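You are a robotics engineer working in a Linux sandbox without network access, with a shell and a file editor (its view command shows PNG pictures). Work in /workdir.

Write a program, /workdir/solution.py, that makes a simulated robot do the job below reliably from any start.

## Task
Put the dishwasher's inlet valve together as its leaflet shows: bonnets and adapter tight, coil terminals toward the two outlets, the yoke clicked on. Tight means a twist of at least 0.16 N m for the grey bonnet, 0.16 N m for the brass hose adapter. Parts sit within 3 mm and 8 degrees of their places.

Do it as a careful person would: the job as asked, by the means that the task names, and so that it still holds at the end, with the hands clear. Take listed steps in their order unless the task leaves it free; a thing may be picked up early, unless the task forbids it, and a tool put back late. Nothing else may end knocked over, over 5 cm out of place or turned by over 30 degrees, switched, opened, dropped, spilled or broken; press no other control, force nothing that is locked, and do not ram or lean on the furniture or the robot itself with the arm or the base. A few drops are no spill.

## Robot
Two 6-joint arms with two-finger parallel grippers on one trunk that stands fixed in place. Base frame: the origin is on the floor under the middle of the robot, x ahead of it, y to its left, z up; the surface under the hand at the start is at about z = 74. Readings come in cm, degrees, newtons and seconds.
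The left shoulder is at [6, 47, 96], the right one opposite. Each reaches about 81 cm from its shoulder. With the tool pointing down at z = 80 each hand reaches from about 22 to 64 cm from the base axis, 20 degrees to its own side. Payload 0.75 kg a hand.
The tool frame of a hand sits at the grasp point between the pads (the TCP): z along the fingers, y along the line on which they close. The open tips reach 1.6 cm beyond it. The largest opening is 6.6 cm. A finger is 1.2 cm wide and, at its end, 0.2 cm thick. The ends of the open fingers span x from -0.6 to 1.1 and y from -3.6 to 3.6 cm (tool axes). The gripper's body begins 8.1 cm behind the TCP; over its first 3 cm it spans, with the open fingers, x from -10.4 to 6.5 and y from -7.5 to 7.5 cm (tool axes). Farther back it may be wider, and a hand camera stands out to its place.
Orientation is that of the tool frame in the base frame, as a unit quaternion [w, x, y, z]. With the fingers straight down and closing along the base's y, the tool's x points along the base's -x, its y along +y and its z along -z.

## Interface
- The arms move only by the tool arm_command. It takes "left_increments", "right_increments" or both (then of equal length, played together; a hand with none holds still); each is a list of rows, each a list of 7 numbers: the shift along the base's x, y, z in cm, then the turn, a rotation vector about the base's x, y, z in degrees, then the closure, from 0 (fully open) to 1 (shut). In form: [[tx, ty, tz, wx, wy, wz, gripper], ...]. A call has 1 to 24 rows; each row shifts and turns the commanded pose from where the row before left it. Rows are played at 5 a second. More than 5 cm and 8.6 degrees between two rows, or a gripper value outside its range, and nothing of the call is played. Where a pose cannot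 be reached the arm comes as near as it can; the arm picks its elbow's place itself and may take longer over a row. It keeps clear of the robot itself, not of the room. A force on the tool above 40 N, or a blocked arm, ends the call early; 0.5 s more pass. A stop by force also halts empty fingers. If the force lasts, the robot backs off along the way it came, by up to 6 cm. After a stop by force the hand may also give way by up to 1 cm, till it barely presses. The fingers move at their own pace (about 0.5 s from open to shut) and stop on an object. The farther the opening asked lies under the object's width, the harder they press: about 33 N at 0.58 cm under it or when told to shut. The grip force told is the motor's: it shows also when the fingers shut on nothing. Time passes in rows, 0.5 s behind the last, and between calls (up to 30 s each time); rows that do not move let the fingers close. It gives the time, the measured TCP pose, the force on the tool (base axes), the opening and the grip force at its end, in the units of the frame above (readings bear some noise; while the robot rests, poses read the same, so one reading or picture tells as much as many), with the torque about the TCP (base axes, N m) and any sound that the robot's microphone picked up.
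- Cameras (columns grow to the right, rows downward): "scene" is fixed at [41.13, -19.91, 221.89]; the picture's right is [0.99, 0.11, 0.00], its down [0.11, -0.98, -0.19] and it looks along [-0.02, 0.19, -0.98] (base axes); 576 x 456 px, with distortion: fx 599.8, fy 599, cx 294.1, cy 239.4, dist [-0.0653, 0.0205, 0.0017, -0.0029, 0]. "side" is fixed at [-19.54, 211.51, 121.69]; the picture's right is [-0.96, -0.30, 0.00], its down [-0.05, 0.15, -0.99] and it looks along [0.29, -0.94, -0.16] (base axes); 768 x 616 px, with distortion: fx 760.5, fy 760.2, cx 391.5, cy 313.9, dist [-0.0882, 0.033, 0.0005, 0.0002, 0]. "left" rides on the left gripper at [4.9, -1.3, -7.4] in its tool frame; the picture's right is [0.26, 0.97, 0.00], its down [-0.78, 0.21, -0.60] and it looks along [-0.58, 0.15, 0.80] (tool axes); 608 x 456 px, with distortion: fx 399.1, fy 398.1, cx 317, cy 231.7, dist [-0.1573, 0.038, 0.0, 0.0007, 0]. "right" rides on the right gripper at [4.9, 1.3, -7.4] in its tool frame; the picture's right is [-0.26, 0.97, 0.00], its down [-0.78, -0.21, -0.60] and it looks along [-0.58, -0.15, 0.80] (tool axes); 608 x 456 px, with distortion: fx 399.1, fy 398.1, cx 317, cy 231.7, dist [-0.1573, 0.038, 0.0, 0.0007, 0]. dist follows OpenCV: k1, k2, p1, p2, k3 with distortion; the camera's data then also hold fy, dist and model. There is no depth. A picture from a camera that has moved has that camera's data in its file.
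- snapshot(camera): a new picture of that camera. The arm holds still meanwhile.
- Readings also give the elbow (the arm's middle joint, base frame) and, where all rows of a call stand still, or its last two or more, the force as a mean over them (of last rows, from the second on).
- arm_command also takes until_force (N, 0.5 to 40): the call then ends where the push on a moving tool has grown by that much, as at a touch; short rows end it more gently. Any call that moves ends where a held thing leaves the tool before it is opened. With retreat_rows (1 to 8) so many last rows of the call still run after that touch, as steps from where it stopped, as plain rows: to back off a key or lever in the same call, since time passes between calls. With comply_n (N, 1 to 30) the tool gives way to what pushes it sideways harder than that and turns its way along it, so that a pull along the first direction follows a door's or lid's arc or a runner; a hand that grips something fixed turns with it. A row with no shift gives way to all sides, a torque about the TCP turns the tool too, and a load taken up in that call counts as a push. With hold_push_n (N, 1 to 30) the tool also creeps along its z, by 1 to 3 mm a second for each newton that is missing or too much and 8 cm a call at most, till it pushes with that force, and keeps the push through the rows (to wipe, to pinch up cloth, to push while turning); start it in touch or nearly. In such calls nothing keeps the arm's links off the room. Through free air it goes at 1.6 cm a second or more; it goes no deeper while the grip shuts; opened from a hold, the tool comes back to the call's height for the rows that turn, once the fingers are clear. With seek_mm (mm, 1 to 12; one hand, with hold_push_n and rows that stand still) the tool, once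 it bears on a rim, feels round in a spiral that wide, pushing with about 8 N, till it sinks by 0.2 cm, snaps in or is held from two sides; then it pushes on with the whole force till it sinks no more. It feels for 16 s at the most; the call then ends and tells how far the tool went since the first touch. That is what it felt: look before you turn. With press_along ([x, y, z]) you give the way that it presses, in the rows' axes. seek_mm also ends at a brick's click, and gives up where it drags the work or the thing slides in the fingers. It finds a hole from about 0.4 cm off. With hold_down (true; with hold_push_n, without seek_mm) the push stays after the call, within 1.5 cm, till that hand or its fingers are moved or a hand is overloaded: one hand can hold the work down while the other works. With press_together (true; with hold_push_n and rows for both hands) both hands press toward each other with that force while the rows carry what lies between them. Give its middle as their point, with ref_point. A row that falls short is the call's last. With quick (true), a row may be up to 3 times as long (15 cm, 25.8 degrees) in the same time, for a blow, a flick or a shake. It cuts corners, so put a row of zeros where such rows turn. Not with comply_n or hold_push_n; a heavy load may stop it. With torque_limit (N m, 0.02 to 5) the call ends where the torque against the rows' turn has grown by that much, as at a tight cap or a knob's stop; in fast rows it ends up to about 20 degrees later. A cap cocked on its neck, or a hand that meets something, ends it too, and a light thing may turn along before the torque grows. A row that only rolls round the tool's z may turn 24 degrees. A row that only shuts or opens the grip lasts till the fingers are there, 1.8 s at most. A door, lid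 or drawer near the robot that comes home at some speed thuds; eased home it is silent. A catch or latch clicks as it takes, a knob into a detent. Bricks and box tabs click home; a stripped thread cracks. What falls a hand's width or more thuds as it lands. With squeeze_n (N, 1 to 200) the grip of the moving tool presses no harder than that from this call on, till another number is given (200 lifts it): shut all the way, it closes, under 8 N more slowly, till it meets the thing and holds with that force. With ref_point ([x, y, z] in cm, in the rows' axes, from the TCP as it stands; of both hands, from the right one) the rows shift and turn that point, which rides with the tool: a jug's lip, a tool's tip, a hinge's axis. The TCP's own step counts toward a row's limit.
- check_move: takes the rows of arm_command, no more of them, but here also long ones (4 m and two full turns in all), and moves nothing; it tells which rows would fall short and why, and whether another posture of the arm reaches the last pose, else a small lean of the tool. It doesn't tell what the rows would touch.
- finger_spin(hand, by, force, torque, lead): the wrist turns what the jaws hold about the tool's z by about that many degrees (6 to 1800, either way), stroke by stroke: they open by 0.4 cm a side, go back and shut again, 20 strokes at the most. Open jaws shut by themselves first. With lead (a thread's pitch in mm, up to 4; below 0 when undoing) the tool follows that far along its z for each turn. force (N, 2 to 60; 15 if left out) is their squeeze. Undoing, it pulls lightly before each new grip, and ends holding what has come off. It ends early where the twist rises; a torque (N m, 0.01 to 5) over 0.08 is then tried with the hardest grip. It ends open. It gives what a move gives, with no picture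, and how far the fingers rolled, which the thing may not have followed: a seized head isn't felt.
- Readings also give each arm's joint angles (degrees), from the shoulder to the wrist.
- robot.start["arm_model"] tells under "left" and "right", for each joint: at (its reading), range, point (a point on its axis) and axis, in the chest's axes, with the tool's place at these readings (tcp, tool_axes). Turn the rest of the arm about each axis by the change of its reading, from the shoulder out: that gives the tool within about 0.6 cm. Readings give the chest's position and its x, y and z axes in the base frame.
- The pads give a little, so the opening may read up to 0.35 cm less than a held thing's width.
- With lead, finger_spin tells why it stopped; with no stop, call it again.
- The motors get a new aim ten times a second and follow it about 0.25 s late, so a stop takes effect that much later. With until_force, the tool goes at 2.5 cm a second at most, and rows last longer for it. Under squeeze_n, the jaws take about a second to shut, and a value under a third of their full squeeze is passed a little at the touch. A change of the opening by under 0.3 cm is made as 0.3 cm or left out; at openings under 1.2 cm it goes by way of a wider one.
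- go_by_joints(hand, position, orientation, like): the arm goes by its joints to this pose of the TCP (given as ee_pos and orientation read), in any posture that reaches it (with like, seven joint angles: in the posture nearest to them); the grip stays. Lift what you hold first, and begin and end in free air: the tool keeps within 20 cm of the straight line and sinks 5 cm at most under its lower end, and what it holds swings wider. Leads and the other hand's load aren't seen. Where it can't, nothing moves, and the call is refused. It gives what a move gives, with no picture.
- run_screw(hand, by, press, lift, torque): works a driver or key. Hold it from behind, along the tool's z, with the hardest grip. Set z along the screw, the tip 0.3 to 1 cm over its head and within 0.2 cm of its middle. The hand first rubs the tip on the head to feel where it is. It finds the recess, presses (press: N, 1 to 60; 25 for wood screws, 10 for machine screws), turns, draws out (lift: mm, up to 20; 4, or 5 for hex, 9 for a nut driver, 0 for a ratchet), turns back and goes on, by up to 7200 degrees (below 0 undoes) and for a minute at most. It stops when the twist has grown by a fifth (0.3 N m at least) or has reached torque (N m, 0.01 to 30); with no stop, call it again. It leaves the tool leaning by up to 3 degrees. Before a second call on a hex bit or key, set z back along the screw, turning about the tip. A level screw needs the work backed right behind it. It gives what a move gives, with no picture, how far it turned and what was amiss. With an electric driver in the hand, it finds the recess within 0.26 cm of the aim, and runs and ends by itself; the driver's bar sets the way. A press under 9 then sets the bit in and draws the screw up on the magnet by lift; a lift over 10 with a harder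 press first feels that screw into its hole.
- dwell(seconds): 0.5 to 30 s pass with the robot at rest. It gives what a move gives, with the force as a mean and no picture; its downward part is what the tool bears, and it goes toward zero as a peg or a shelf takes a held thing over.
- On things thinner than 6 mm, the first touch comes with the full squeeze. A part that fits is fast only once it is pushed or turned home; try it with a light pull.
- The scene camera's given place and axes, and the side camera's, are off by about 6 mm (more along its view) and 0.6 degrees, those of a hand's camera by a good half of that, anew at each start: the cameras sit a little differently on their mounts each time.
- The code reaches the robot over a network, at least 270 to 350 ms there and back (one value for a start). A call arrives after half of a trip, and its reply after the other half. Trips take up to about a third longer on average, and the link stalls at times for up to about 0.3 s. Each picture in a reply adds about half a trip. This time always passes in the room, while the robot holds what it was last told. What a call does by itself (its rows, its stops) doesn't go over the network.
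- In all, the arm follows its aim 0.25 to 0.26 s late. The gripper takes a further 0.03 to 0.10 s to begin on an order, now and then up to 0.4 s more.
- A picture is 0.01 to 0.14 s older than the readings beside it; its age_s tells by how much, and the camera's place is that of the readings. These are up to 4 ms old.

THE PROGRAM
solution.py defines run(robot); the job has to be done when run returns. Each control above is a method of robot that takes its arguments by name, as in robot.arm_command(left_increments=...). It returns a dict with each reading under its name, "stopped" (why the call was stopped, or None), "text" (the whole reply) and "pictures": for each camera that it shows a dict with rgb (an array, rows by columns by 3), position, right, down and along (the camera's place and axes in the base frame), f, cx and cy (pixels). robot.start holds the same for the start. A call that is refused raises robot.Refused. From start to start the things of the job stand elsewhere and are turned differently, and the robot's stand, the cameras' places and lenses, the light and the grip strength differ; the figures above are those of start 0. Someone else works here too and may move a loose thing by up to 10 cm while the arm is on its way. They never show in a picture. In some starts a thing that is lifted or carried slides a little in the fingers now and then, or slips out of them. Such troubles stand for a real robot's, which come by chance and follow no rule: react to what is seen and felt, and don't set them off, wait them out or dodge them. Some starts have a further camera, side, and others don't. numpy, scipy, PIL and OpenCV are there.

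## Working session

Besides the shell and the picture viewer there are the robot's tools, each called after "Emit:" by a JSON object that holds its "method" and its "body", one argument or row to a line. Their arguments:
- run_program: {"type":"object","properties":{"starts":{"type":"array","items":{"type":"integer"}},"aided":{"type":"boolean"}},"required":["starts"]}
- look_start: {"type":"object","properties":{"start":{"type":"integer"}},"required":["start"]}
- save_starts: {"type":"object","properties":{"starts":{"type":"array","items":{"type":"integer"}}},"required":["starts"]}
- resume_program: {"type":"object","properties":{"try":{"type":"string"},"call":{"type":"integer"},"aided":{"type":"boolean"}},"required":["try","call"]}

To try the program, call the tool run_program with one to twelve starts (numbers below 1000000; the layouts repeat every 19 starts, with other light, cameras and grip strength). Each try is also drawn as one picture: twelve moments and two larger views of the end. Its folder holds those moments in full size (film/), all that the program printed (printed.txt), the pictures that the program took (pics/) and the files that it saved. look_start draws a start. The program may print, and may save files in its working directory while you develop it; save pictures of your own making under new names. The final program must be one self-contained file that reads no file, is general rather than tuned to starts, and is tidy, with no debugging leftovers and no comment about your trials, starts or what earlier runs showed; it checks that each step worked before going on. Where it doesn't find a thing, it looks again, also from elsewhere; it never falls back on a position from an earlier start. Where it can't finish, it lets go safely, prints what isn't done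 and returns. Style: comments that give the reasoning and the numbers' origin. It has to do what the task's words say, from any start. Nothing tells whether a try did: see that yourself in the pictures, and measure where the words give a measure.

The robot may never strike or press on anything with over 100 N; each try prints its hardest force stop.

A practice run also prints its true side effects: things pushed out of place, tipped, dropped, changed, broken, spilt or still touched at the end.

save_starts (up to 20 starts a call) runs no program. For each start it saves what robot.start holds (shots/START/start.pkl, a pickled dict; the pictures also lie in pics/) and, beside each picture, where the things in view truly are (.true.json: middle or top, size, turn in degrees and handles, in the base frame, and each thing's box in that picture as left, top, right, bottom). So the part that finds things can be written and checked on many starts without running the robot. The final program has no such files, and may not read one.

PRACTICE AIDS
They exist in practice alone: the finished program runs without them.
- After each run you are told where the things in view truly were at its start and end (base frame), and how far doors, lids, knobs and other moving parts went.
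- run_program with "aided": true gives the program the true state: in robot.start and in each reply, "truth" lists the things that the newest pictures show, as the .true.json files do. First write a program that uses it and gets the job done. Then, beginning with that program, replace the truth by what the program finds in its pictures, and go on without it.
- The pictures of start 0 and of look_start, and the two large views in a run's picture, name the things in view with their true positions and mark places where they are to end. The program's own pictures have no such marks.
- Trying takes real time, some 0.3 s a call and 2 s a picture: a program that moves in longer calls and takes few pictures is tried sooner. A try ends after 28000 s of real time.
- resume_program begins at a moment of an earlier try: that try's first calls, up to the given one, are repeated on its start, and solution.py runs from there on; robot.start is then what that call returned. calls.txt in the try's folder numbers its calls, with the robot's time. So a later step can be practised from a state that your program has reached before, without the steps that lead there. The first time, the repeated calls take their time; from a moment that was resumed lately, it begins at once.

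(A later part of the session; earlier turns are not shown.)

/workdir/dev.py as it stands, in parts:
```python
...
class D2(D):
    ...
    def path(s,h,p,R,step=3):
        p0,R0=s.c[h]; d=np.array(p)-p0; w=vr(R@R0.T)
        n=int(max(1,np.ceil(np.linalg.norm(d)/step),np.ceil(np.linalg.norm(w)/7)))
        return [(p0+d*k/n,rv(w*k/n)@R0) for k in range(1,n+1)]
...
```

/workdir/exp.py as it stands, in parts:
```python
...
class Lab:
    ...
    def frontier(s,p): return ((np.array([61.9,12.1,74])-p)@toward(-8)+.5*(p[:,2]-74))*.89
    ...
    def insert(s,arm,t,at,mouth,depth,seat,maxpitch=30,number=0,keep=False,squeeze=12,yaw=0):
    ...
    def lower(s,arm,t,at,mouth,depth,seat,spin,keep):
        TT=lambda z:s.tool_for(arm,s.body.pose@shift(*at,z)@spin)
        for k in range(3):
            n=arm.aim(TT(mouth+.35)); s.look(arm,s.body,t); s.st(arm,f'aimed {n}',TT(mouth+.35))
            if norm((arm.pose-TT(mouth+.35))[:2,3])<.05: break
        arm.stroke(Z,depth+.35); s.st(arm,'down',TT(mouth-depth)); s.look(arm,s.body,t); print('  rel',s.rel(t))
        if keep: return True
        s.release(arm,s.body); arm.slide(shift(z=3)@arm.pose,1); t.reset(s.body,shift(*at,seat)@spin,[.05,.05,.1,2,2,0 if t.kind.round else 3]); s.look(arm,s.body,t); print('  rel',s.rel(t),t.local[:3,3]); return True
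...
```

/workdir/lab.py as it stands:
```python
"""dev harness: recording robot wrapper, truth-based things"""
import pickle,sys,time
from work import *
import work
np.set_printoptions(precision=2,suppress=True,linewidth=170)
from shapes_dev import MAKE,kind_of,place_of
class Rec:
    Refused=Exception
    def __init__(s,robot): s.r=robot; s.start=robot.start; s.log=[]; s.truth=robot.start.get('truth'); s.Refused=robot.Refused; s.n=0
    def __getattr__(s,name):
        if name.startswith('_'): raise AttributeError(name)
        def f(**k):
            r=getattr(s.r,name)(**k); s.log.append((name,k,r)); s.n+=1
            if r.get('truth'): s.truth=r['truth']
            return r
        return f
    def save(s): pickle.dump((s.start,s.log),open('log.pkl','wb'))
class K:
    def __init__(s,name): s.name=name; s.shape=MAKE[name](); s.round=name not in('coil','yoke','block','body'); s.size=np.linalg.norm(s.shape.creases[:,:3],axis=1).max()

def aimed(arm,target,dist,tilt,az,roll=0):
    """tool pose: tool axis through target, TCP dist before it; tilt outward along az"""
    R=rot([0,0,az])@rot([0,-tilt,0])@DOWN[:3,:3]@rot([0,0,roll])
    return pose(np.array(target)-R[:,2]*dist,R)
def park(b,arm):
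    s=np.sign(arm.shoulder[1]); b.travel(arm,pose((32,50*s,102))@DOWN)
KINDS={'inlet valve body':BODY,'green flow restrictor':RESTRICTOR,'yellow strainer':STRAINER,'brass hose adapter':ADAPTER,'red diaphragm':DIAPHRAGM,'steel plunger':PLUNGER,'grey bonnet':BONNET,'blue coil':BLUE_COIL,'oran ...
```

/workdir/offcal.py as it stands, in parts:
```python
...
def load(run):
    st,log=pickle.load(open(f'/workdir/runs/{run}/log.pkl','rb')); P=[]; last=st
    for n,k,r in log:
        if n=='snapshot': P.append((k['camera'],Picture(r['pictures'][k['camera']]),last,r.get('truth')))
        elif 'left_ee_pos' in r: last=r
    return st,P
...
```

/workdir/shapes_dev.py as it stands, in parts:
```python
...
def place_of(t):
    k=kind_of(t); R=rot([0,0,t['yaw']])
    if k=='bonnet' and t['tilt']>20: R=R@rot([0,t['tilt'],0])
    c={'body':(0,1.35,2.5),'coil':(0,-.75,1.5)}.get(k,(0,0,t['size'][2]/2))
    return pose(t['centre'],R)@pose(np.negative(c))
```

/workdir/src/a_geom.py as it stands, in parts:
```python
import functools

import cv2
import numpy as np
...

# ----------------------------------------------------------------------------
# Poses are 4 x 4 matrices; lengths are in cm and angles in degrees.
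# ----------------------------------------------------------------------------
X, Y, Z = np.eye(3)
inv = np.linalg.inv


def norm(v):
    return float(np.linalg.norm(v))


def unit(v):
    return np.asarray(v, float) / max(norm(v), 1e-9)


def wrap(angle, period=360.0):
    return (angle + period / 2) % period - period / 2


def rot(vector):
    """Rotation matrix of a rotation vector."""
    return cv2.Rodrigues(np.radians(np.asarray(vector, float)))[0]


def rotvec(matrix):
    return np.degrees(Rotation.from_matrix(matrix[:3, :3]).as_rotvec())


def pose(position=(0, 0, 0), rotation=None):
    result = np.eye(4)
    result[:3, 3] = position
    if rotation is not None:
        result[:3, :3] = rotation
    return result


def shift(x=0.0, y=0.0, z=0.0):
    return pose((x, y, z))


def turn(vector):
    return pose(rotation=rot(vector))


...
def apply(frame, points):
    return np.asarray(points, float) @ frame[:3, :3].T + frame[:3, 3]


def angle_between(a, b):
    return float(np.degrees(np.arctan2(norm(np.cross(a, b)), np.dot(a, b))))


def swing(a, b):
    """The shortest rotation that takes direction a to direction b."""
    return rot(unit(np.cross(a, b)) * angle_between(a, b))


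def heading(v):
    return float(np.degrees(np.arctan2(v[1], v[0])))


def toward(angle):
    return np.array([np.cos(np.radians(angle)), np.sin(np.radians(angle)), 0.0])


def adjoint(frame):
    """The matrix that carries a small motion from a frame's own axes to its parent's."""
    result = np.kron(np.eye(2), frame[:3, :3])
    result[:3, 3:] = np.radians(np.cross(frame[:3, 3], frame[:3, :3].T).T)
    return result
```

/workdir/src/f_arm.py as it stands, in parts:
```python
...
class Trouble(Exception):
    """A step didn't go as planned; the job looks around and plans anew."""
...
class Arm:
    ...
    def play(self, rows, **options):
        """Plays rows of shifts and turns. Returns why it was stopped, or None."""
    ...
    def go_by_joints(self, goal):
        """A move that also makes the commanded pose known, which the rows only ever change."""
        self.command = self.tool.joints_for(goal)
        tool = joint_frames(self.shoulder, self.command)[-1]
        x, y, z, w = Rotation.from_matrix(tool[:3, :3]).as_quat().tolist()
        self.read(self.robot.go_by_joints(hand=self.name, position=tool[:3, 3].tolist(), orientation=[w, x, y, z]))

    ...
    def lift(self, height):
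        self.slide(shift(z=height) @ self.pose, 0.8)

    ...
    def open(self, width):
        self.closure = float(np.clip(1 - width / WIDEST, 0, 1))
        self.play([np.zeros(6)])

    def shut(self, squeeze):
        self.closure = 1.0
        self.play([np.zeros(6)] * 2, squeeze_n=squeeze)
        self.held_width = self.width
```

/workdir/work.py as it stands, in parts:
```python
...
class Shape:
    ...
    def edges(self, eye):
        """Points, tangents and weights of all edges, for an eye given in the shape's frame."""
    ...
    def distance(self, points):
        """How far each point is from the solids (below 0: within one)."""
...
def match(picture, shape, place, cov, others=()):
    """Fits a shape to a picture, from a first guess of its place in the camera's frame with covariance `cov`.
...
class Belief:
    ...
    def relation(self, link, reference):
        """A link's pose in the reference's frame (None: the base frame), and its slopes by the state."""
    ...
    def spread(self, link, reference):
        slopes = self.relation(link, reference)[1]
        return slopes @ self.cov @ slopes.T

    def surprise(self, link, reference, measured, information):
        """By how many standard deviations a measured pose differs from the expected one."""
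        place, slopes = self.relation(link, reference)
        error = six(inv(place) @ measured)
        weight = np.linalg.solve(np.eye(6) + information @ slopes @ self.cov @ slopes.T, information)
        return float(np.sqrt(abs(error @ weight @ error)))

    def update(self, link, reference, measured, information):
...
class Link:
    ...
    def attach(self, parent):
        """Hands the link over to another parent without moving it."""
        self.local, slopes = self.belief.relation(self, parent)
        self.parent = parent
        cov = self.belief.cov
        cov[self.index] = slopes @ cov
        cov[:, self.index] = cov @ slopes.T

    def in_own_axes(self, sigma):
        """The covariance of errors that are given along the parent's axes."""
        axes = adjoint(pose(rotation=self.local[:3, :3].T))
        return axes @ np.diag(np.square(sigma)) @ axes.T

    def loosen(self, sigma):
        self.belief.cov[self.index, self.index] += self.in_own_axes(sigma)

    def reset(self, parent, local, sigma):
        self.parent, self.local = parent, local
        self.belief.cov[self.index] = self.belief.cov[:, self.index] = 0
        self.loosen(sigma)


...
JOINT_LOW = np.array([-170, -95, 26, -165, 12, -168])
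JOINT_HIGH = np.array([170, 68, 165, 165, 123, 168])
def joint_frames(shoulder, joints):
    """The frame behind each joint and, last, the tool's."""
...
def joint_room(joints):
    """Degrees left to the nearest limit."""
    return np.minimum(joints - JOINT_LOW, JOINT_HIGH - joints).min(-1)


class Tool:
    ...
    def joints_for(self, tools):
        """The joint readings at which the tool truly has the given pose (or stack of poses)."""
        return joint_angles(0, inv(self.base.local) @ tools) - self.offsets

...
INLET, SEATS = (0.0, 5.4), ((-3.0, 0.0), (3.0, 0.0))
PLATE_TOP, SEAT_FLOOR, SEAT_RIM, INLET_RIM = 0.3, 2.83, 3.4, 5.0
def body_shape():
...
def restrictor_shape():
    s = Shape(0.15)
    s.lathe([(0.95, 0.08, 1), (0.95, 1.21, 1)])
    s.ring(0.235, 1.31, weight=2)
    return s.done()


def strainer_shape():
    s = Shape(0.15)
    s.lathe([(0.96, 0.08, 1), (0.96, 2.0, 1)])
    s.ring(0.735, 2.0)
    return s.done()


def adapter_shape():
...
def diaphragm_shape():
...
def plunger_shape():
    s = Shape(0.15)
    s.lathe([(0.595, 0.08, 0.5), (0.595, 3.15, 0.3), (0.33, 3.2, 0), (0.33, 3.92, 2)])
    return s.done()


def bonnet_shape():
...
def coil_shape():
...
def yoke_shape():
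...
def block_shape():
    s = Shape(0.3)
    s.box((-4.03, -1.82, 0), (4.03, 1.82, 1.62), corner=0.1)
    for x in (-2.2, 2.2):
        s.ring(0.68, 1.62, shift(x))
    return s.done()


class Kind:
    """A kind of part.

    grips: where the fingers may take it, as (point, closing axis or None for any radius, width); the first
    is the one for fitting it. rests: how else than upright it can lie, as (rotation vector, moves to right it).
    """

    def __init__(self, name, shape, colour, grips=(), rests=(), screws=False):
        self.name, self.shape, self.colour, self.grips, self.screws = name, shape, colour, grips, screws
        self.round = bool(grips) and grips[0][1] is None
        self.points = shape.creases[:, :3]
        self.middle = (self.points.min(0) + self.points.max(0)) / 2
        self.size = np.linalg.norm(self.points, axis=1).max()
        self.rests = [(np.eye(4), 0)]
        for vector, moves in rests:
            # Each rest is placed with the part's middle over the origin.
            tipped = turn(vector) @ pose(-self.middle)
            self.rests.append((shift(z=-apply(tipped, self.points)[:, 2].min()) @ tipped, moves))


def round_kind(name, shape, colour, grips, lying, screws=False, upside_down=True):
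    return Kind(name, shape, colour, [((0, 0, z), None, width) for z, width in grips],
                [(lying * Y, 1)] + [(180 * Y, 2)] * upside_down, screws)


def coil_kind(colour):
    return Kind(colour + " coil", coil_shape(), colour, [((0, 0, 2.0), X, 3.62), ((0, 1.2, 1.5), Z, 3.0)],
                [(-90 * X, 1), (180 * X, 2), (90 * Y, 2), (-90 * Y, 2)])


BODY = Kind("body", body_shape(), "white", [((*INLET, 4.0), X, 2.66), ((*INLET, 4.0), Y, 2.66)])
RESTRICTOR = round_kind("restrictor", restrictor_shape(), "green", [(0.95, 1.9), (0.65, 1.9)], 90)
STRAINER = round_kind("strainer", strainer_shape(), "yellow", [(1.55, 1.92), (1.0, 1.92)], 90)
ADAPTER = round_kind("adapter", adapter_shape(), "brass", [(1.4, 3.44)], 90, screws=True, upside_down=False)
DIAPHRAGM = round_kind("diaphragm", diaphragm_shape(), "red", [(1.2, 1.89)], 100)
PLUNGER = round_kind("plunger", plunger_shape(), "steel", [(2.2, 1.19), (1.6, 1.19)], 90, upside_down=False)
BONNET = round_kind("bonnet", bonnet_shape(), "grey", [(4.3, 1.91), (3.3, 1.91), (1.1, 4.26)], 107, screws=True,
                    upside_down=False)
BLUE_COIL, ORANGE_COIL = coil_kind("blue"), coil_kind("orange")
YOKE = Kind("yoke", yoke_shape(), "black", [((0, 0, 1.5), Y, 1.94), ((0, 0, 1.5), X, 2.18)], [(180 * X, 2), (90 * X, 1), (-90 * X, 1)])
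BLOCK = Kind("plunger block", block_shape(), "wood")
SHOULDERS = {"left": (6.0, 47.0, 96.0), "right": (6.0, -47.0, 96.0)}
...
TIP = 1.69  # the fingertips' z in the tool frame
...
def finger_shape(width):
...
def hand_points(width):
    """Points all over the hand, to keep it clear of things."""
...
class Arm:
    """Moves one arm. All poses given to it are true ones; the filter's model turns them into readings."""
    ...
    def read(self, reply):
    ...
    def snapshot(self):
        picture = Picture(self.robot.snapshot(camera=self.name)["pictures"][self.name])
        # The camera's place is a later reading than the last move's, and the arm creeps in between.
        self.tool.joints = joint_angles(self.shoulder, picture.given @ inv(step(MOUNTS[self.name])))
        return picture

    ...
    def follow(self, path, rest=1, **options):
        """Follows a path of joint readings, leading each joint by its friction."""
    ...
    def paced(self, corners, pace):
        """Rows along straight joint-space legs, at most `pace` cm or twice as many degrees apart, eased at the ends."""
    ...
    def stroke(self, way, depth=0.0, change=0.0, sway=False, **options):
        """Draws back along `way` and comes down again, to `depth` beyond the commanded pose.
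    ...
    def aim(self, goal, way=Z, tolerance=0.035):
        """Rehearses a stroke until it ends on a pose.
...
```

```bash
cd /workdir; python3 - <<'EOF'
s=open('src/e_parts.py').read()
i=s.index('class Kind:')
s=s[:i]+'''class Kind:
    """A kind of part.

    grips: where the fingers may take it, as (point, closing axis or None for any radius, width); the first
    is the one for fitting it. rests: how else than upright it can lie, as (rotation vector, moves to right it).
    turns: how many turns about z look alike. lean: the tilt from which it safely rocks back upright when let go
    (half of what tips it). squeeze: newtons, light for thin plastic and rubber.
    """

    def __init__(self, name, shape, grips=(), rests=(), turns=1, lean=0, squeeze=25, screws=False):
        self.name, self.shape, self.grips = name, shape, grips
        self.lean, self.squeeze, self.screws = lean, squeeze, screws
        self.round = turns > 2
        self.spins = np.array([turn(360 / turns * k * Z) for k in range(turns)])
        self.points = shape.creases[:, :3]
        self.middle = (self.points.min(0) + self.points.max(0)) / 2
        self.size = np.linalg.norm(self.points, axis=1).max()
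        self.rests = [(self.standing(turn(vector)), moves) for vector, moves in [(0 * Z, 0), *rests]]

    def standing(self, tilt):
        """The part at a tilt, with its middle over the origin and its lowest point at z = 0."""
        tilted = tilt @ pose(-self.middle)
        return shift(z=-min(apply(tilted, self.points)[:, 2].min(), tilted[2, 3])) @ tilted


def round_kind(name, shape, grips, rests, **traits):
    return Kind(name, shape, [((0, 0, z), None, width) for z, width in grips],
                [(tilt * Y, 1 + (tilt == 180)) for tilt in rests], 24, **traits)


def coil_kind(name):
    return Kind(name, coil_shape(), [((0, 0, 2.0), X, 3.62), ((0, 1.2, 1.5), Z, 3.0)],
                [(-90 * X, 1), (180 * X, 2), (90 * Y, 2), (-90 * Y, 2)], lean=15)


BODY = Kind("valve body", body_shape(), [((*INLET, 4.0), toward(a), 2.66) for a in (90, 45, 135, 0)], squeeze=200)
RESTRICTOR = round_kind("restrictor", restrictor_shape(), [(0.95, 1.9), (0.65, 1.9)], (90, 180), lean=20, squeeze=12)
STRAINER = round_kind("strainer", strainer_shape(), [(1.55, 1.92), (1.0, 1.92)], (90, 180), lean=15, squeeze=12)
ADAPTER = round_kind("adapter", adapter_shape(), [(1.4, 3.44)], (90,), lean=15, screws=True)
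DIAPHRAGM = round_kind("diaphragm", diaphragm_shape(), [(1.2, 1.89)], (100, 180), lean=20, squeeze=12)
PLUNGER = round_kind("plunger", plunger_shape(), [(2.4, 1.19), (1.6, 1.19)], (90,), squeeze=15)
BONNET = round_kind("bonnet", bonnet_shape(), [(4.3, 1.91), (3.3, 1.91), (1.1, 4.26)], (107,), lean=20, screws=True)
BLUE_COIL, ORANGE_COIL = coil_kind("blue coil"), coil_kind("orange coil")
YOKE = Kind("yoke", yoke_shape(), [((0, 0, 1.5), Y, 1.94), ((0, 0, 1.5), X, 2.18)], [(180 * X, 2), (90 * X, 1)], 2, 15)
BLOCK = Kind("plunger block", block_shape(), turns=2)


class Seat:
    """A part's place in the valve. Heights are those of the part's underside over the table.

    gates: the heights just above each edge that it has to pass, where the hand takes aim. mouth: the last of
    these edges. free: where it is let go. home: where it ends.
    """

    def __init__(self, kind, at, gates, mouth, free, home):
        self.kind, self.at, self.gates, self.mouth, self.free, self.home = kind, at, gates, mouth, free, home
        self.part = None


def leaflet_steps():
    """The steps in the leaflet's order. Seen from the outlets, it has the blue coil on the left."""
    return [Seat(RESTRICTOR, INLET, [5.35], INLET_RIM, 4.55, 2.6),
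            Seat(STRAINER, INLET, [5.35], INLET_RIM, 4.15, 3.9),
            Seat(ADAPTER, INLET, [6.3], 5.2, 4.75, 4.0),
            *(Seat(DIAPHRAGM, at, [3.75], SEAT_RIM, 2.9, 2.8) for at in SEATS),
            *(Seat(PLUNGER, at, [4.8], 4.4, 3.65, 3.6) for at in SEATS),
            *(Seat(BONNET, at, [8.0, 5.8], 3.8, 3.1, 2.3) for at in SEATS),
            *(Seat(kind, at, [8.65], 8.2, 4.5, 4.3) for kind, at in zip((BLUE_COIL, ORANGE_COIL), SEATS)),
            Seat(YOKE, (0.0, 0.0), [8.65], 8.2, 7.4, 7.3)]
'''
open('src/e_parts.py','w').write(s)

open('src/g_bench.py','w').write('''

# ----------------------------------------------------------------------------
# What stands on the bench, and keeping track of it
# ----------------------------------------------------------------------------
TABLE = 74.0
DOWN = turn(180 * Y)


class Thing(Link):
    def __init__(self, belief, kind, place, doubt=1.0):
        super().__init__(belief, None, place, np.zeros(6))
        self.kind, self.shape = kind, kind.shape
        self.put(place, doubt)

    def put(self, place, doubt):
        """Declares the thing to be resting on the table, within about `doubt` cm of a place."""
        self.reset(None, place, self.rest_sigma(doubt, place))
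        self.lost = False

    def rest_sigma(self, doubt, place):
        spins = not self.kind.round or abs(place[2, 2]) < 0.9
        return np.array([doubt, doubt, 0.01, 0.1, 0.1, min(doubt * 40 / self.kind.size, 8) if spins else 0.1])

    def slack(self):
        """How it is apt to stray unnoticed, in its parent's axes: in the hand, in the valve or on the table."""
        if isinstance(self.parent, Tool):
            return np.array([0.08, 0.01, 0.12, 0.5, 2.5, 0.5])
        if self.parent:
            return np.array([0.04, 0.04, 0.1, 1, 1, 0.1 if self.kind.round else 2])
        return self.rest_sigma(0.1, self.local)

    @property
    def middle(self):
        return apply(self.pose, self.kind.middle)


class Bench:
    def __init__(self, robot):
        self.belief = Belief()
        self.arms = {name: Arm(robot, name, self.belief) for name in SHOULDERS}
        self.things = []
        self.frontier = lambda points: np.full(len(points), np.inf)

    @property
    def present(self):
        return [thing for thing in self.things if not thing.lost]

    def in_front(self, arm, thing=None):
        """Shapes and places, in the camera's frame, of all that may hide a thing."""
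        back = inv(arm.camera.pose)
        return [(finger_shape(arm.width), inv(arm.camera.local))] + [
            (other.shape, back @ other.pose) for other in self.present if other is not thing]

    def measure(self, arm, picture, thing, slack):
        """Matches a thing near its expected place, allowing it to have strayed by `slack` (sigmas in its parent)."""
        place = self.belief.relation(thing, arm.camera)[0]
        cov = 2 * self.belief.spread(thing, arm.camera) + thing.in_own_axes(slack) + reading_noise(place)
        place, information, support, in_view = match(picture, thing.shape, place, cov, self.in_front(arm, thing))
        return place, np.linalg.solve(np.eye(6) + information @ reading_noise(place), information), support, in_view

    def check(self, arm, picture, thing):
        """Corrects a thing's place by a picture. True if it is there, False if it isn't, None if it can't be told."""
        slack = thing.slack()
        place, information, support, in_view = self.measure(arm, picture, thing, slack)
        if in_view < 0.2:
            return None
        if support < 0.62:
            wider = self.measure(arm, picture, thing, 5 * slack)
            if wider[2] > support + 0.12:
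                place, information, support, in_view = wider
                slack = 3 * slack
        if support < 0.38:
            return None if in_view < 0.45 else False
        if self.belief.surprise(thing, arm.camera, place, information) > 3.5:
            thing.loosen(2 * slack)
        self.belief.update(thing, arm.camera, place, information)
        return True

    def look(self, arm, *focus):
        """Takes a picture and corrects the places of some things by it; each has to be about where it should."""
        picture = arm.snapshot()
        for thing in focus:
            if self.check(arm, picture, thing) is False:
                thing.lost = thing is not arm.held
                raise Trouble(f"the {thing.kind.name} isn't where it should be")
        return picture

    def gap(self, points, ignore=()):
        """The least distance of some points from the leaflet and the things."""
        least = self.frontier(points).min()
        for thing in self.present:
            if thing not in ignore:
                local = apply(inv(thing.pose), points)
                local = local[np.linalg.norm(local, axis=1) < thing.kind.size + 3]
                if len(local):
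                    least = min(least, thing.shape.distance(local).min())
        return least

    def clearance(self, tool, width, held=None):
        """The least distance of a hand, and of what it holds, from the table, the leaflet and the things."""
        points = hand_points(round(float(width), 1))
        if held is not None:
            points = np.r_[points, apply(held.local, held.kind.points[::3])]
        points = apply(tool, points)
        return min(points[:, 2].min() - TABLE, self.gap(points, [held]))

    def route(self, arm, goal):
        """Corners of a path, in joint angles, over whatever stands between a hand and a pose; None if there is none."""
        start, last = arm.pose, arm.tool.joints_for(goal)
        if joint_room(last) < 0:
            return None
        ends = [(tool[:3, 3], self.clearance(tool, arm.width, arm.held)) for tool in (start, goal)]
        for rise, inward in ((0, 0), (1.5, 0), (3, 0), (5, 0), (5, 2), (8, 0), (8, 3), (12, 4), (17, 6), (12, 12)):
            # Drawing the hand in keeps it within reach and off the leaflet.
            over = [pose(rise * Z - inward * toward(heading(tool[:3, 3] - arm.shoulder))) @ tool
                    for tool in (start, goal)]
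            corners = [arm.joints, *np.clip(arm.tool.joints_for(np.array(over)), JOINT_LOW, JOINT_HIGH), last]
            tools = (arm.tool.frames(joints)[-1] for joints in arm.paced(corners, 1.5))
            # 2 cm covers the sag of the arm; near its ends a path needn't be clearer than they are.
            if all(self.clearance(tool, arm.width, arm.held)
                   >= min(2.0, *(gap - 0.2 + 0.3 * norm(tool[:2, 3] - end[:2]) for end, gap in ends)) for tool in tools):
                return corners
        return None

    def travel(self, arm, goal):
        corners = self.route(arm, goal)
        if corners is None:
            raise Trouble(f"the {arm.name} arm has no clear way")
        arm.follow(arm.paced(corners, 2.2 if arm.held else 3.2))
        # What the arm's model misses changes with its posture.
        arm.tool.base.loosen((0.01, 0.01, 0.01, 0.02, 0.02, 0.02))

    def use(self, arm):
        """Sends the other arm to its own side."""
        for other in self.arms.values():
            if other is not arm and norm((other.pose - parking(other))[:3, 3]) > 6:
                self.travel(other, parking(other))


def parking(arm):
    return pose(arm.shoulder * (0, 1.07, 0) + (32, 0, 102)) @ DOWN


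def reading_noise(place):
    """Covariance that the unsteadiness of a camera's read pose (0.15 mm, 0.04 degrees) gives to a place seen."""
    carry = adjoint(inv(place))
    return carry @ np.diag(np.square([0.015] * 3 + [0.04] * 3)) @ carry.T
''')

open('src/i_plan.py','w').write('''

# ----------------------------------------------------------------------------
# Choosing grasps and places to set things down
# ----------------------------------------------------------------------------
GAP = 1.2            # the open fingers are this much wider than the part
PLUMB_REACH = 55.0   # from a shoulder, with the fingers straight down and the elbow well bent
HAND_CORNERS = np.array([(x, y, high[2]) for low, high in HAND_BOXES for x in (low[0], high[0])
                         for y in (low[1], high[1])])


class Grasps:
    """All the ways to take one kind of part, as tool poses in the part's frame (but for its like turns)."""

    def __init__(self, kind):
        rows = []
        for number, (point, axis, width) in enumerate(kind.grips):
            closing = np.eye(4) if axis is None else pose(rotation=swing(Y, axis))
            for depth, pitch, flip in itertools.product((0.6, 0.35, 0.1), range(-180, 180, 15), (0, 180)):
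                if flip and len(kind.spins) > 1:
                    continue
                # What is to be screwed is held on the roll axis; the rest in the middle of the fingertips.
                across = 0.05 if kind.screws and pitch == 0 else 0.33
                tool = pose(point) @ closing @ turn(pitch * Y) @ DOWN @ turn(flip * Z) @ shift(-across, 0, depth - TIP)
                if kind.shape.distance(apply(tool, hand_points(width + 0.3))).min() > 0.03:
                    fits = number == 0 and abs(pitch) <= (0 if kind.screws else 45)
                    rows.append((tool, width, fits, 40 * (0.6 - depth) + 4 * number))
        self.tools, self.widths, self.fits, self.costs = map(np.array, zip(*rows))


grasps_of = functools.lru_cache(maxsize=None)(Grasps)


def pose_cost(arm, tools, widths, rise=6.0):
    """How awkward each of a stack of tool poses is; infinite where the arm or the table rules it out."""
    joints = arm.tool.joints_for(tools)
    room = np.minimum(joint_room(joints), joint_room(arm.tool.joints_for(shift(z=rise) @ tools)))
    up = tools[..., 2, :]
    tips = (up[..., 3] + TIP * up[..., 2] + np.minimum(-0.12 * up[..., 0], 0.86 * up[..., 0])
            - np.abs(up[..., 1]) * ((widths + GAP) / 2 + 0.23))
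    body = up[..., 3] + (up[..., :3] @ HAND_CORNERS.T).min(-1)
    tilt = np.degrees(np.arccos(np.clip(-up[..., 2], -1, 1)))
    # The pads turn a part that they don't meet squarely, so the closing axis should be level.
    cost = (tilt + 150 * np.abs(up[..., 1]) + 150 / (room.clip(min=0) + 2)
            + 0.04 * np.abs(joints[..., 5]) + 0.1 * np.abs(joints[..., 3]))
    return np.where((room > 1.5) & (tips > TABLE + 0.1) & (body > TABLE + 0.6) & (tilt < 60), cost, np.inf)


def cheapest(costs, limit=None):
    """Indices of the finite costs, cheapest first."""
    order = np.argsort(costs, axis=None)[:limit]
    return [np.unravel_index(i, costs.shape) for i in order[np.isfinite(costs.flat[order])]]


class Planner:
    def __init__(self, bench, body, worker):
        self.bench, self.body, self.worker = bench, body, worker
        self.reserved = []  # places that the body is going to pass
        # The mat is convex, so it is there wherever things stood around; 3 cm more stay within their footprints.
        spots = np.concatenate([apply(thing.pose, thing.kind.points)[:, :2] for thing in bench.present])
        self.mat = cv2.convexHull(spots.astype(np.float32))

    def on_mat(self, points):
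        """How far within the known mat each point lies."""
        return np.array([cv2.pointPolygonTest(self.mat, (float(x), float(y)), True) for x, y, *_ in points])

    def hand_fits(self, tool, width, part, margin):
        """Whether the open hand can come straight down to a pose without touching anything but the part."""
        points = apply(tool, hand_points(round(float(width), 1)))
        return self.bench.gap(np.concatenate([points + height * Z for height in (0, 0.8, 1.8, 3)]), [part]) > margin

    def pick_options(self, arm, part):
        """A function that gives, for the index of a grasp, its cheapest turn that is clear: (cost, tool in the part)."""
        grasps = grasps_of(part.kind)
        tools = part.kind.spins[:, None] @ grasps.tools
        costs = pose_cost(arm, part.pose @ tools, grasps.widths) + grasps.costs

        @functools.lru_cache(maxsize=None)
        def best(index):
            width = grasps.widths[index] + GAP
            for margin, extra in ((0.8, 0), (0.2, 25)):
                for spin, in cheapest(costs[:, index]):
                    tool = part.pose @ tools[spin, index]
                    raised = apply(inv(part.pose) @ shift(z=1.5) @ tool, hand_points(round(float(width), 1)))
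                    if part.shape.distance(raised).min() > 0.2 and self.hand_fits(tool, width, part, margin):
                        return costs[spin, index] + extra, tools[spin, index]
            return np.inf, None

        return costs.min(0), best

    def fit_option(self, arm, seat, part, grasp, width):
        """The best way to bring a part, held by a grasp, into its seat: (cost, its turn in the body)."""
        if seat.kind.screws and (angle_between(grasp[:3, 2], -Z) > 5 or norm(grasp[:2, 3]) > 0.45):
            return np.inf, None
        tools = self.body.pose @ shift(*seat.at, seat.free) @ part.kind.spins @ grasp
        costs = pose_cost(arm, tools, width, seat.gates[0] - seat.free + STROKE)
        if seat.kind.screws:
            # Screwing starts at the far end of the hand's roll.
            costs += np.where(arm is self.worker, 0.5 * np.abs(arm.tool.joints_for(tools)[:, 5] + 150), np.inf)
        for margin, extra in ((0.6, 0), (0.04, 10)):
            for spin, in cheapest(costs):
                if self.hand_fits(tools[spin], width + 1.0, part, margin):
                    return costs[spin] + extra, part.kind.spins[spin]
        return np.inf, None

    def elbow_room(self, spots, part):
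        """How far each spot on the table is from all else."""
        points = np.c_[spots, np.full(len(spots), TABLE + 0.25)]
        others = [(thing.shape, thing.pose) for thing in self.bench.present if thing is not part]
        others += [(BODY.shape, place) for place in self.reserved]
        return np.min([self.bench.frontier(points) - 3] + [shape.distance(apply(inv(place), points + height * Z))
                                                           for shape, place in others for height in (0, 1)], 0)

    def spots(self, part):
        """Free spots on the mat, and the cost of working from each."""
        x, y, width, height = cv2.boundingRect(self.mat)
        spots = np.mgrid[x:x + width:2.0, y:y + height:2.0].reshape(2, -1).T
        radius = np.linalg.norm(part.kind.points - part.kind.middle, axis=1).max()
        spots = spots[self.on_mat(spots) > 1]
        room, reach = self.elbow_room(spots, part) - radius, np.linalg.norm(spots - self.worker.shoulder[:2], axis=1)
        costs = (10 * (reach - PLUMB_REACH + 1).clip(min=0) + 5 * (34 - reach).clip(min=0) + 12 * (5 - room).clip(min=0)
                 + 0.7 * np.linalg.norm(spots - part.middle[:2], axis=1))
        return spots[room > 0.7], costs[room > 0.7]

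    def place_option(self, arm, part, grasp, width, spots, spot_costs):
        """The most useful way to set down a part held by a grasp: (cost, pose to let go in, pose it comes to rest in)."""
        kind, stances = part.kind, []
        for (rest, moves), spin in itertools.product(kind.rests, kind.spins[::max(len(kind.spins) // 2, 1)]):
            rest = rest @ spin
            for lean in {0} if moves else {0, kind.lean, -kind.lean}:
                stance = kind.standing(turn(lean * (rest @ grasp)[:3, 1]) @ pose(rotation=rest[:3, :3]))
                if (stance @ grasp)[2, 2] < -0.5 and abs((stance @ grasp)[2, 1]) < 0.2:
                    stances.append((stance, rest, 300 * moves + abs(lean), moves == 1))
        near = np.flatnonzero(np.linalg.norm(spots - arm.shoulder[:2], axis=1) < 72)
        near = near[np.argsort(spot_costs[near] + 2 * np.linalg.norm(spots[near] - arm.shoulder[:2], axis=1).clip(min=55))]
        near = near[:60]
        if not stances or not len(near):
            return np.inf, None, None
        frames = np.array([shift(*spot, TABLE) for spot in spots[near]])[:, None] @ RESTRICTOR.spins
        homeward = self.worker.shoulder[:2] - spots[near]
        costs = []
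        for stance, _, cost, lying in stances:
            # A lying part is righted by a hand that leans in from its top, so that should face the shoulder.
            top = (frames @ stance)[..., :2, 2]
            facing = np.sum(top * homeward[:, None], -1) / np.linalg.norm(homeward, axis=1)[:, None]
            costs.append(pose_cost(arm, frames @ stance @ grasp, width, 4.0) + cost + spot_costs[near, None]
                         + 100 * lying * (1 - facing))
        costs = np.array(costs)
        for index, spot, yaw in cheapest(costs, 300):
            stance, rest = (frames[spot, yaw] @ each for each in stances[index][:2])
            if self.hand_fits(stance @ grasp, width + GAP, part, 0.8):
                return costs[index, spot, yaw], stance, rest
        return np.inf, None, None

    def direct(self, parts, seat):
        """The best grasp from which one of the parts goes straight into the seat: (cost, arm, part, grasp, width)."""
        choice, grasps = (np.inf,), grasps_of(seat.kind)
        for arm, part in itertools.product(self.bench.arms.values(), parts):
            bounds, best = self.pick_options(arm, part)
            for index, in cheapest(np.where(grasps.fits, bounds, np.inf)):
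                if bounds[index] < choice[0]:
                    cost = self.fit_option(arm, seat, part, grasps.tools[index], grasps.widths[index])[0]
                    if cost + bounds[index] < choice[0]:
                        choice = min(choice, (cost + best(index)[0], arm, part, best(index)[1], grasps.widths[index]),
                                     key=lambda option: option[0])
        return choice

    def relay(self, parts):
        """The best grasp for moving one of the parts to a handier place or onto its foot; returns as `direct`."""
        choice = (np.inf,)
        for part in parts:
            grasps, spots = grasps_of(part.kind), self.spots(part)
            for arm in self.bench.arms.values():
                bounds, best = self.pick_options(arm, part)
                for index, in cheapest(bounds):
                    if bounds[index] < choice[0] and best(index)[0] < choice[0]:
                        cost = self.place_option(arm, part, grasps.tools[index], grasps.widths[index], *spots)[0]
                        choice = min(choice, (cost + best(index)[0], arm, part, best(index)[1], grasps.widths[index]),
                                     key=lambda option: option[0])
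        return choice
''')
s=open('src/a_geom.py').read()
s=s.replace("import functools\n","import functools\nimport itertools\n")
open('src/a_geom.py','w').write(s)

open('src/j_job.py','w').write('''

# ----------------------------------------------------------------------------
# Handling parts
# ----------------------------------------------------------------------------
def heard(arm, sound):
    return sound in arm.reply["text"].lower()


class Job:
    def __init__(self, bench):
        self.bench = bench
        self.steps = leaflet_steps()
        self.body = next(thing for thing in bench.things if thing.kind is BODY)
        self.worker = min(bench.arms.values(), key=lambda arm: norm(arm.shoulder - self.body.middle))
        self.planner = Planner(bench, self.body, self.worker)

    def descend(self, arm, goal, gate, tolerance, *focus):
        """Takes aim `gate` cm over the pose that `goal` gives, checks by eye, and comes down to it in one stroke."""
        for _ in range(4):
            arm.aim(shift(z=gate) @ goal(), tolerance)
            self.bench.look(arm, *focus)
            miss = (shift(z=gate) @ goal() - arm.pose)[:3, 3]
            if norm(miss[:2]) < 1.5 * tolerance and abs(miss[2]) < 0.3:
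                break
        arm.stroke(gate - miss[2])
        return arm.pose[2, 3] - goal()[2, 3]

    def gate(self, tool, width, held=None):
        """The least height over a pose at which a hand that is still a little off touches nothing."""
        points = hand_points(round(float(width), 1))
        if held is not None:
            points = np.r_[points, apply(held.local, held.kind.points[::3])]
        points = apply(tool, points)
        return next((height for height in np.arange(0.8, 5, 0.4) if self.bench.gap(points + height * Z, [held]) > 0.7), 5)

    def take(self, arm, part, grasp, width, squeeze):
        def goal():
            return part.pose @ grasp

        self.bench.use(arm)
        gate = self.gate(goal(), width)
        self.bench.travel(arm, shift(z=gate + STROKE) @ goal())
        arm.open(width + GAP)
        self.bench.look(arm, part)
        if self.descend(arm, goal, gate, 0.1, part) > 0.4:
            raise Trouble(f"the fingers didn't get down to the {part.kind.name}")
        arm.shut(squeeze)
        if not -0.45 < arm.width - width < 0.25:
            raise Trouble(f"the fingers didn't close squarely on the {part.kind.name}")
        if part.kind.round:
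            # A round part's own turn is arbitrary: from here on its y is the closing axis, as in the grasps.
            part.local = part.local @ turn((heading(grasp[:3, 1]) - 90) * Z)
        part.attach(arm.tool)
        part.loosen((0.06, 0.3, 0.05, 2, 1, 2))
        arm.held = part
        self.centre_in_hand(arm, part, apply(grasp, (0.33, 0, TIP - 0.4)) * (0, 0, 1))

    def centre_in_hand(self, arm, part, point):
        """The pads have centred the part between them and squared it up."""
        closing = part.local[1, :3]
        axis = np.round(closing) if abs(closing).max() > 0.9 else closing
        squared = pose(rotation=swing(part.local[:3, :3] @ axis, Y))
        pivot = apply(part.local, point)
        centred = pose(pivot * (1, 0, 1)) @ squared @ pose(-pivot) @ part.local
        information = np.zeros((6, 6))
        information[:3, :3] = np.outer(axis, axis) / 0.02 ** 2
        information[3:, 3:] = (np.eye(3) - np.outer(axis, axis)) / 0.7 ** 2
        self.bench.belief.update(part, arm.tool, centred, information)

    def let_go(self, arm, width):
        part, arm.held = arm.held, None
        part.attach(self.body if part is not self.body else None)
        arm.open(width)
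        arm.lift(4.0)

    def set_down(self, arm):
        part, width = arm.held, arm.width + 0.1
        cost, stance, rest = self.planner.place_option(arm, part, inv(part.local), width, *self.planner.spots(part))
        if stance is None:
            raise Trouble(f"there is no room for the {part.kind.name}")

        def goal():
            return shift(z=-0.05) @ stance @ inv(part.local)

        gate = self.gate(goal(), width, part)
        self.bench.travel(arm, shift(z=gate + STROKE) @ goal())
        self.bench.look(arm, part)
        self.descend(arm, goal, gate, 0.2, part)
        moved = (part.pose - stance)[:2, 3]
        self.let_go(arm, width + GAP)
        part.put(shift(*moved) @ rest, 0.4)
        self.bench.look(arm, part)

    def fit(self, arm, seat, spin):
        """Brings the held part into its seat, down to where it can be let go."""
        part, body = arm.held, self.body

        def tool_at(height):
            return body.pose @ shift(*seat.at, height) @ spin @ inv(part.local)

        self.bench.travel(arm, tool_at(seat.gates[0] + STROKE))
        self.bench.look(arm, body, part)
        for gate, end in zip(seat.gates, [*seat.gates[1:], seat.free]):
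            short = self.descend(arm, lambda: tool_at(end), gate - end, 0.035 if end == seat.free else 0.1, body, part)
        body.loosen(body.rest_sigma(0.05, body.local))
        return short

    def roll(self, arm, angle, pace, press, limit):
        """Turns the held part on while pressing it down, so that friction on the mat holds the body against it."""
        count = int(np.ceil(abs(angle) / pace))
        axis = joint_frames(arm.shoulder, arm.joints)[-1][:3, 2]
        rows = [np.zeros(6)] * 3 + [np.r_[0, 0, 0, axis * angle / count]] * count
        stopped = arm.play(rows, hold_push_n=press, torque_limit=limit)
        return stopped, float(arm.torque @ -axis)
''')
open('lab.py','w').write('''"""dev harness: recording robot wrapper, truth-based things"""
import pickle,sys,time
from work import *
import work
from tools import draw
np.set_printoptions(precision=2,suppress=True,linewidth=170)
from shapes_dev import place_of
class Rec:
    def __init__(s,robot): s.r=robot; s.start=robot.start; s.log=[]; s.truth=robot.start.get('truth'); s.Refused=robot.Refused; s.n=0
    def __getattr__(s,name):
        if name.startswith('_'): raise AttributeError(name)
        def f(**k):
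            r=getattr(s.r,name)(**k); s.log.append((name,k,r)); s.n+=1
            if r.get('truth'): s.truth=r['truth']
            extra=[l for l in r['text'].split('\\n') if l and not l.startswith(('left','right','chest','t:','stopped'))]
            if name!='snapshot' and (r.get('stopped') or extra): log(f'   <{s.n}>',r.get('stopped') or '',*extra)
            return r
        return f
    def save(s): pickle.dump((s.start,s.log),open('log.pkl','wb'))
    def __getstate__(s): return dict(n=s.n,log=[],truth=s.truth)
    def __setstate__(s,d): s.__dict__.update(d)
def log(*a): print(*a,file=open('log.txt','a'))
def aimed(arm,target,dist,tilt,az,roll=0):
    """tool pose: tool axis through target, TCP dist before it; tilt outward along az"""
    R=rot([0,0,az])@rot([0,-tilt,0])@DOWN[:3,:3]@rot([0,0,roll])
    return pose(np.array(target)-R[:,2]*dist,R)
KINDS={'inlet valve body':BODY,'green flow restrictor':RESTRICTOR,'yellow strainer':STRAINER,'brass hose adapter':ADAPTER,'red diaphragm':DIAPHRAGM,'steel plunger':PLUNGER,'grey bonnet':BONNET,'blue coil':BLUE_COIL,'orange coil':ORANGE_COIL,'black yoke':YOKE,'plunger block':BLOCK}
def kind_named(n): return next(k for k in vars(work).values() if isinstance(k,Kind) and k.name==n)
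Kind.__reduce__=lambda k:(kind_named,(k.name,))
def front0(p): return ((np.array([61.9,12.1,74])-p)@toward(-8)+.5*(p[:,2]-74))*.89
def truth(R,t):
    L=[x for x in R.truth or [] if KINDS.get(x['name']) is t.kind]
    return min(L,key=lambda x:norm(x['centre']-t.middle)) if L else None
def rel(b,t):
    R=b.arms['left'].robot; x=truth(R,t); y=truth(R,b.things[0])
    return x and y and f"{apply(inv(place_of(y)),x['centre'])} t{x['tilt']} y{(x['yaw']-y['yaw'])%360:.0f} body{y['centre'][:2]} {y['yaw']}"
def trace():
    """wrap methods with logging"""
    def wrapm(cls,name,after):
        f=getattr(cls,name)
        def g(s,*a,**k):
            r=f(s,*a,**k); after(s,r,*a,**k); return r
        setattr(cls,name,g)
    def m(s,r,arm,pic,t,slack): s.lastm=getattr(s,'lastm',[])+[f's{r[2]:.2f}v{r[3]:.2f}']
    wrapm(Bench,'measure',m)
    f=Bench.check
    def check(s,arm,pic,t):
        p0=t.middle; s.lastm=[]; r=f(s,arm,pic,t); x=truth(arm.robot,t)
        e=(apply(t.pose,inv(place_of(x))[:3,:3]@(x['centre']-place_of(x)[:3,3]))-x['centre'])*10 if x else ''
        log(f'  [{arm.robot.n}] {t.kind.name}',r,*s.lastm,'d',((t.middle-p0)*10).round(1),'err',np.round(e,1) if x else ''); return r
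    Bench.check=check
    wrapm(Arm,'aim',lambda s,r,T,tol:log(f'  [{s.robot.n}] aimed',((s.pose-T)[:3,3]*10).round(1)))
    wrapm(Job,'descend',lambda s,r,arm,goal,gate,*a:log(f'  [{arm.robot.n}] down {gate:.1f}',((arm.pose-goal())[:3,3]*10).round(1),'F',arm.force))
    wrapm(Job,'take',lambda s,r,arm,t,G,w,q:log(f' [{arm.robot.n}] took {t.kind.name} {arm.name} tilt {angle_between(arm.pose[:3,2],-Z):.0f} pitch {angle_between(G[:3,2],-Z):.0f} w {arm.width} q',arm.joints.round()))
    wrapm(Job,'set_down',lambda s,r,arm:log(f' [{arm.robot.n}] set down',arm.pose[:3,3]))
def aided_bench(robot,arms=('right','left')):
    R=Rec(robot); b=Bench(R); b.frontier=front0
    for t in R.truth:
        if t['name'] in KINDS: b.things.append(Thing(b.belief,KINDS[t['name']],place_of(t),.08))
    body=b.things[0]; cov0=b.belief.cov.copy(); M=[]
    for a in b.arms.values(): a.go_by_joints(parking(a))
    for h in arms:
        arm=b.arms[h]; b.use(arm); c=body.pose[:3,3]+Z*2; hd=heading(c-arm.shoulder)
        for i,(d,tl,az,roll) in enumerate([(17,25,0,0),(15,15,50,60),(12,20,-50,-90),(10,10,0,90),(9,35,0,-150),(8,0,0,-30),(8,25,60,150)]):
            for extra in (0,10,20,30):
                T=aimed(arm,c,d,tl+extra,hd+az*(1-extra/40),roll)
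                if b.route(arm,T): b.travel(arm,T); break
            else: continue
            pic=arm.snapshot()
            if not any(m[0] is arm for m in M):
                pl,inf,su,v=match(pic,finger_shape(6.6),inv(arm.camera.local),b.belief.spread(arm.tool,arm.camera)); M.append((arm,arm.joints,arm.tool,pl,inf)); b.belief.update(arm.tool,arm.camera,pl,inf)
            pl,inf,su,v=b.measure(arm,pic,body,np.zeros(6))
            if su>.5: M.append((arm,arm.joints,body,pl,inf)); b.belief.update(body,arm.camera,pl,inf)
    now={a:a.joints for a in b.arms.values()}
    for it in range(3):
        b.belief.cov=cov0.copy()
        for arm,q,t,pl,inf in M: arm.tool.joints=q; b.belief.update(t,arm.camera,pl,inf)
    for a,q in now.items(): a.tool.joints=q
    return b
def dump(j,name):
    pickle.dump(j,open(f'{name}.pkl','wb')); print('checkpoint',name,'call',j.worker.robot.n)
def resume(robot,path):
    j=pickle.load(open(path,'rb')); R=j.worker.robot; R.r=robot; R.start=robot.start; R.Refused=robot.Refused
    for t in j.bench.things: t.shape=t.kind.shape
    for a,b in zip(j.steps,leaflet_steps()): a.__dict__.update({k:v for k,v in vars(b).items() if k!='part'})
    return j
''')
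EOF
sh build.sh; cat > solution.py <<'EOF'
import sys; sys.path.insert(0,'/workdir')
from lab import *
def bring(j,seat):
    b=j.bench; P=j.planner
    for k in range(5):
        parts=[t for t in b.present if t.kind is seat.kind and t.parent is None]; t0=time.time()
        c=P.direct(parts,seat); d=np.isfinite(c[0])
        if not d: c=P.relay(parts)
        log('==',seat.kind.name,'direct' if d else 'relay','%.0f %.1fs'%(c[0],time.time()-t0))
        _,arm,t,G,w=c; j.take(arm,t,G,w,t.kind.squeeze); arm.lift(2); b.look(arm,t)
        cost,spin=P.fit_option(arm,seat,t,inv(t.local),w)
        if spin is None: j.set_down(arm); continue
        short=j.fit(arm,seat,spin); b.look(arm,j.body,t); print(seat.kind.name,'short %.2f'%short,rel(b,t)); return arm,t,w
def finish(j,seat,arm,t,w):
    j.let_go(arm,w+1); t.reset(j.body,shift(*seat.at,seat.home),t.slack()); seat.part=t; j.bench.look(arm,j.body,t); print('   ',rel(j.bench,t),t.local[:3,3])
def run(robot):
    trace(); b=aided_bench(robot); j=Job(b)
    try:
        for seat in j.steps[:7]:
            if seat.kind is not ADAPTER: finish(j,seat,*bring(j,seat))
        dump(j,'c1')
        arm,t,w=bring(j,j.steps[7]); dump(j,'c2')
    finally: j.worker.robot.save()
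EOF
cp solution.py exp2.py; python3 -c "import lab"
```

```text
(no output)
```

Emit:
{"method": "run_program", "body": {
  "starts": [0],
  "aided": true
}}

```text
start 0: the program crashed; ended at 761 s after 293 calls; force stops 0; side effects: none; picture: runs/022_start0/film.png
truly, at the start (base frame, cm): inlet valve body middle [40.6, 12.3, 76.5], turned -89.0 degrees; red diaphragm middle [31.3, 17.3, 74.8], turned 175.0 degrees; steel plunger middle [28.5, 31.7, 76.0], turned 86.0 degrees; blue coil middle [35.7, -5.3, 75.5], turned -98.0 degrees; red diaphragm middle [24.3, 15.8, 74.8], turned 96.0 degrees; steel plunger middle [29.3, -5.3, 76.0], turned 122.0 degrees; orange coil middle [44.0, 23.2, 75.5], turned -178.0 degrees; green flow restrictor middle [50.4, 14.1, 74.6], turned -44.0 degrees; yellow strainer middle [53.4, 3.7, 75.0], turned 19.0 degrees; grey bonnet middle [55.0, 20.3, 75.7], turned -84.0 degrees; grey bonnet middle [50.5, 29.5, 75.7], turned 150.0 degrees; black yoke middle [44.6, -14.8, 75.0], turned -29.0 degrees; brass hose adapter middle [28.1, 4.6, 75.9], turned 35.0 degrees; plunger block middle [37.5, 28.8, 74.8], turned -95.0 degrees; brown starter box inner wall middle [36.1, -26.8, 74.1], turned to 0.0 degrees (shut 90.0, open 0.0); brown starter box wall top middle [36.1, -29.3, 74.1], turned to -0.0 degrees (shut 90.0, open 0.0)
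truly, at the end (base frame, cm): inlet valve body middle [40.0, 12.0, 76.5], turned -89.0 degrees; red diaphragm middle [38.6, 15.0, 77.6], turned -179.0 degrees; steel plunger middle [38.6, 14.9, 79.6], turned 76.0 degrees; blue coil middle [35.7, -5.3, 75.5], turned -98.0 degrees; red diaphragm middle [38.7, 9.0, 77.6], turned 108.0 degrees; steel plunger middle [38.7, 8.9, 79.6], turned 136.0 degrees; orange coil middle [44.0, 23.2, 75.5], turned -178.0 degrees; green flow restrictor middle [44.0, 12.0, 77.2], turned -49.0 degrees; yellow strainer middle [44.0, 12.0, 78.9], turned -38.0 degrees; grey bonnet middle [54.8, 20.2, 75.7], turned -108.0 degrees; grey bonnet middle [26.8, 18.3, 77.0], turned 62.0 degrees; black yoke middle [44.6, -14.8, 75.0], turned -29.0 degrees; brass hose adapter middle [28.1, 4.6, 75.9], turned 35.0 degrees; plunger block middle [37.5, 28.8, 74.8], turned -95.0 degrees; brown starter box back wall middle [36.1, -50.8, 74.1], turned to -0.0 degrees (shut 90.0, open 0.0); brown starter box right back ear middle [24.7, -50.7, 74.1], turned to 0.0 degrees (shut 90.0, open 0.0)
truly, parts that move: brown starter box inner wall turns from 90 (shut) to 0 (open) degrees: 0 at the start, 0 to 0 on the way, 0 at the end; brown starter box wall top turns from 90 (shut) to 0 (open) degrees: -0 at the start, -0 to -0 on the way, -0 at the end; brown starter box back wall turns from 90 (shut) to 0 (open) degrees: -0 at the start, -0 to -0 on the way, -0 at the end; brown starter box right back ear turns from 90 (shut) to 0 (open) degrees: 0 at the start, 0 to 0 on the way, 0 at the end; brown starter box right front ear turns from 90 (shut) to 0 (open) degrees: -0 at the start, -0 to -0 on the way, -0 at the end
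restrictor short 0.27 [0.07 5.35 5.4 ] t0 y35 body[40.6, 12.3] -89.0
    [0.07 5.45 3.3 ] t0 y36 body[40.5, 12.3] -89.0 [0.01 5.4  2.67]
strainer short 0.25 [-0.13  5.35  5.4 ] t1 y45 body[40.6, 12.2] -89.0
    [-0.13  5.35  4.9 ] t0 y49 body[40.3, 12.3] -89.0 [-0.    5.39  3.95]
diaphragm short 0.05 [-3.03 -0.1   3.7 ] t1 y270 body[40.3, 12.3] -89.0
    [-3.03 -0.1   3.6 ] t0 y270 body[40.3, 12.3] -89.0 [-3.01 -0.02  2.82]
diaphragm short -0.11 [ 2.98 -0.    3.6 ] t1 y196 body[40.2, 12.4] -89.0
    [ 2.98 -0.    3.6 ] t0 y197 body[40.0, 12.0] -89.0 [ 2.95 -0.01  2.81]
plunger short 0.02 [-2.92  0.    5.6 ] t0 y165 body[40.0, 12.0] -89.0
    [-2.92  0.    5.6 ] t0 y165 body[40.0, 12.0] -89.0 [-2.98 -0.01  3.57]
plunger short -0.04 [ 3.08 -0.    5.6 ] t1 y225 body[40.0, 12.0] -89.0
    [ 3.08 -0.    5.6 ] t0 y225 body[40.0, 12.0] -89.0 [3.01 0.01 3.62]
checkpoint c1 call 270
Traceback (most recent call last):
  File "solution.py", line 22, in run
    arm,t,w=bring(j,j.steps[7]); dump(j,'c2')
            ~~~~~^^^^^^^^^^^^^^
  File "solution.py", line 12, in bring
    if spin is None: j.set_down(arm); continue
                     ~~~~~~~~~~^^^^^
  File "/workdir/lab.py", line 42, in g
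    r=f(s,*a,**k); after(s,r,*a,**k); return r
  File "/workdir/work.py", line 1405, in set_down
    self.bench.look(arm, part)
    ~~~~~~~~~~~~~~~^^^^^^^^^^^
  File "/workdir/work.py", line 1070, in look
    raise Trouble(f"the {thing.kind.name} isn't where it should be")
work.Trouble: the bonnet isn't where it should be
```

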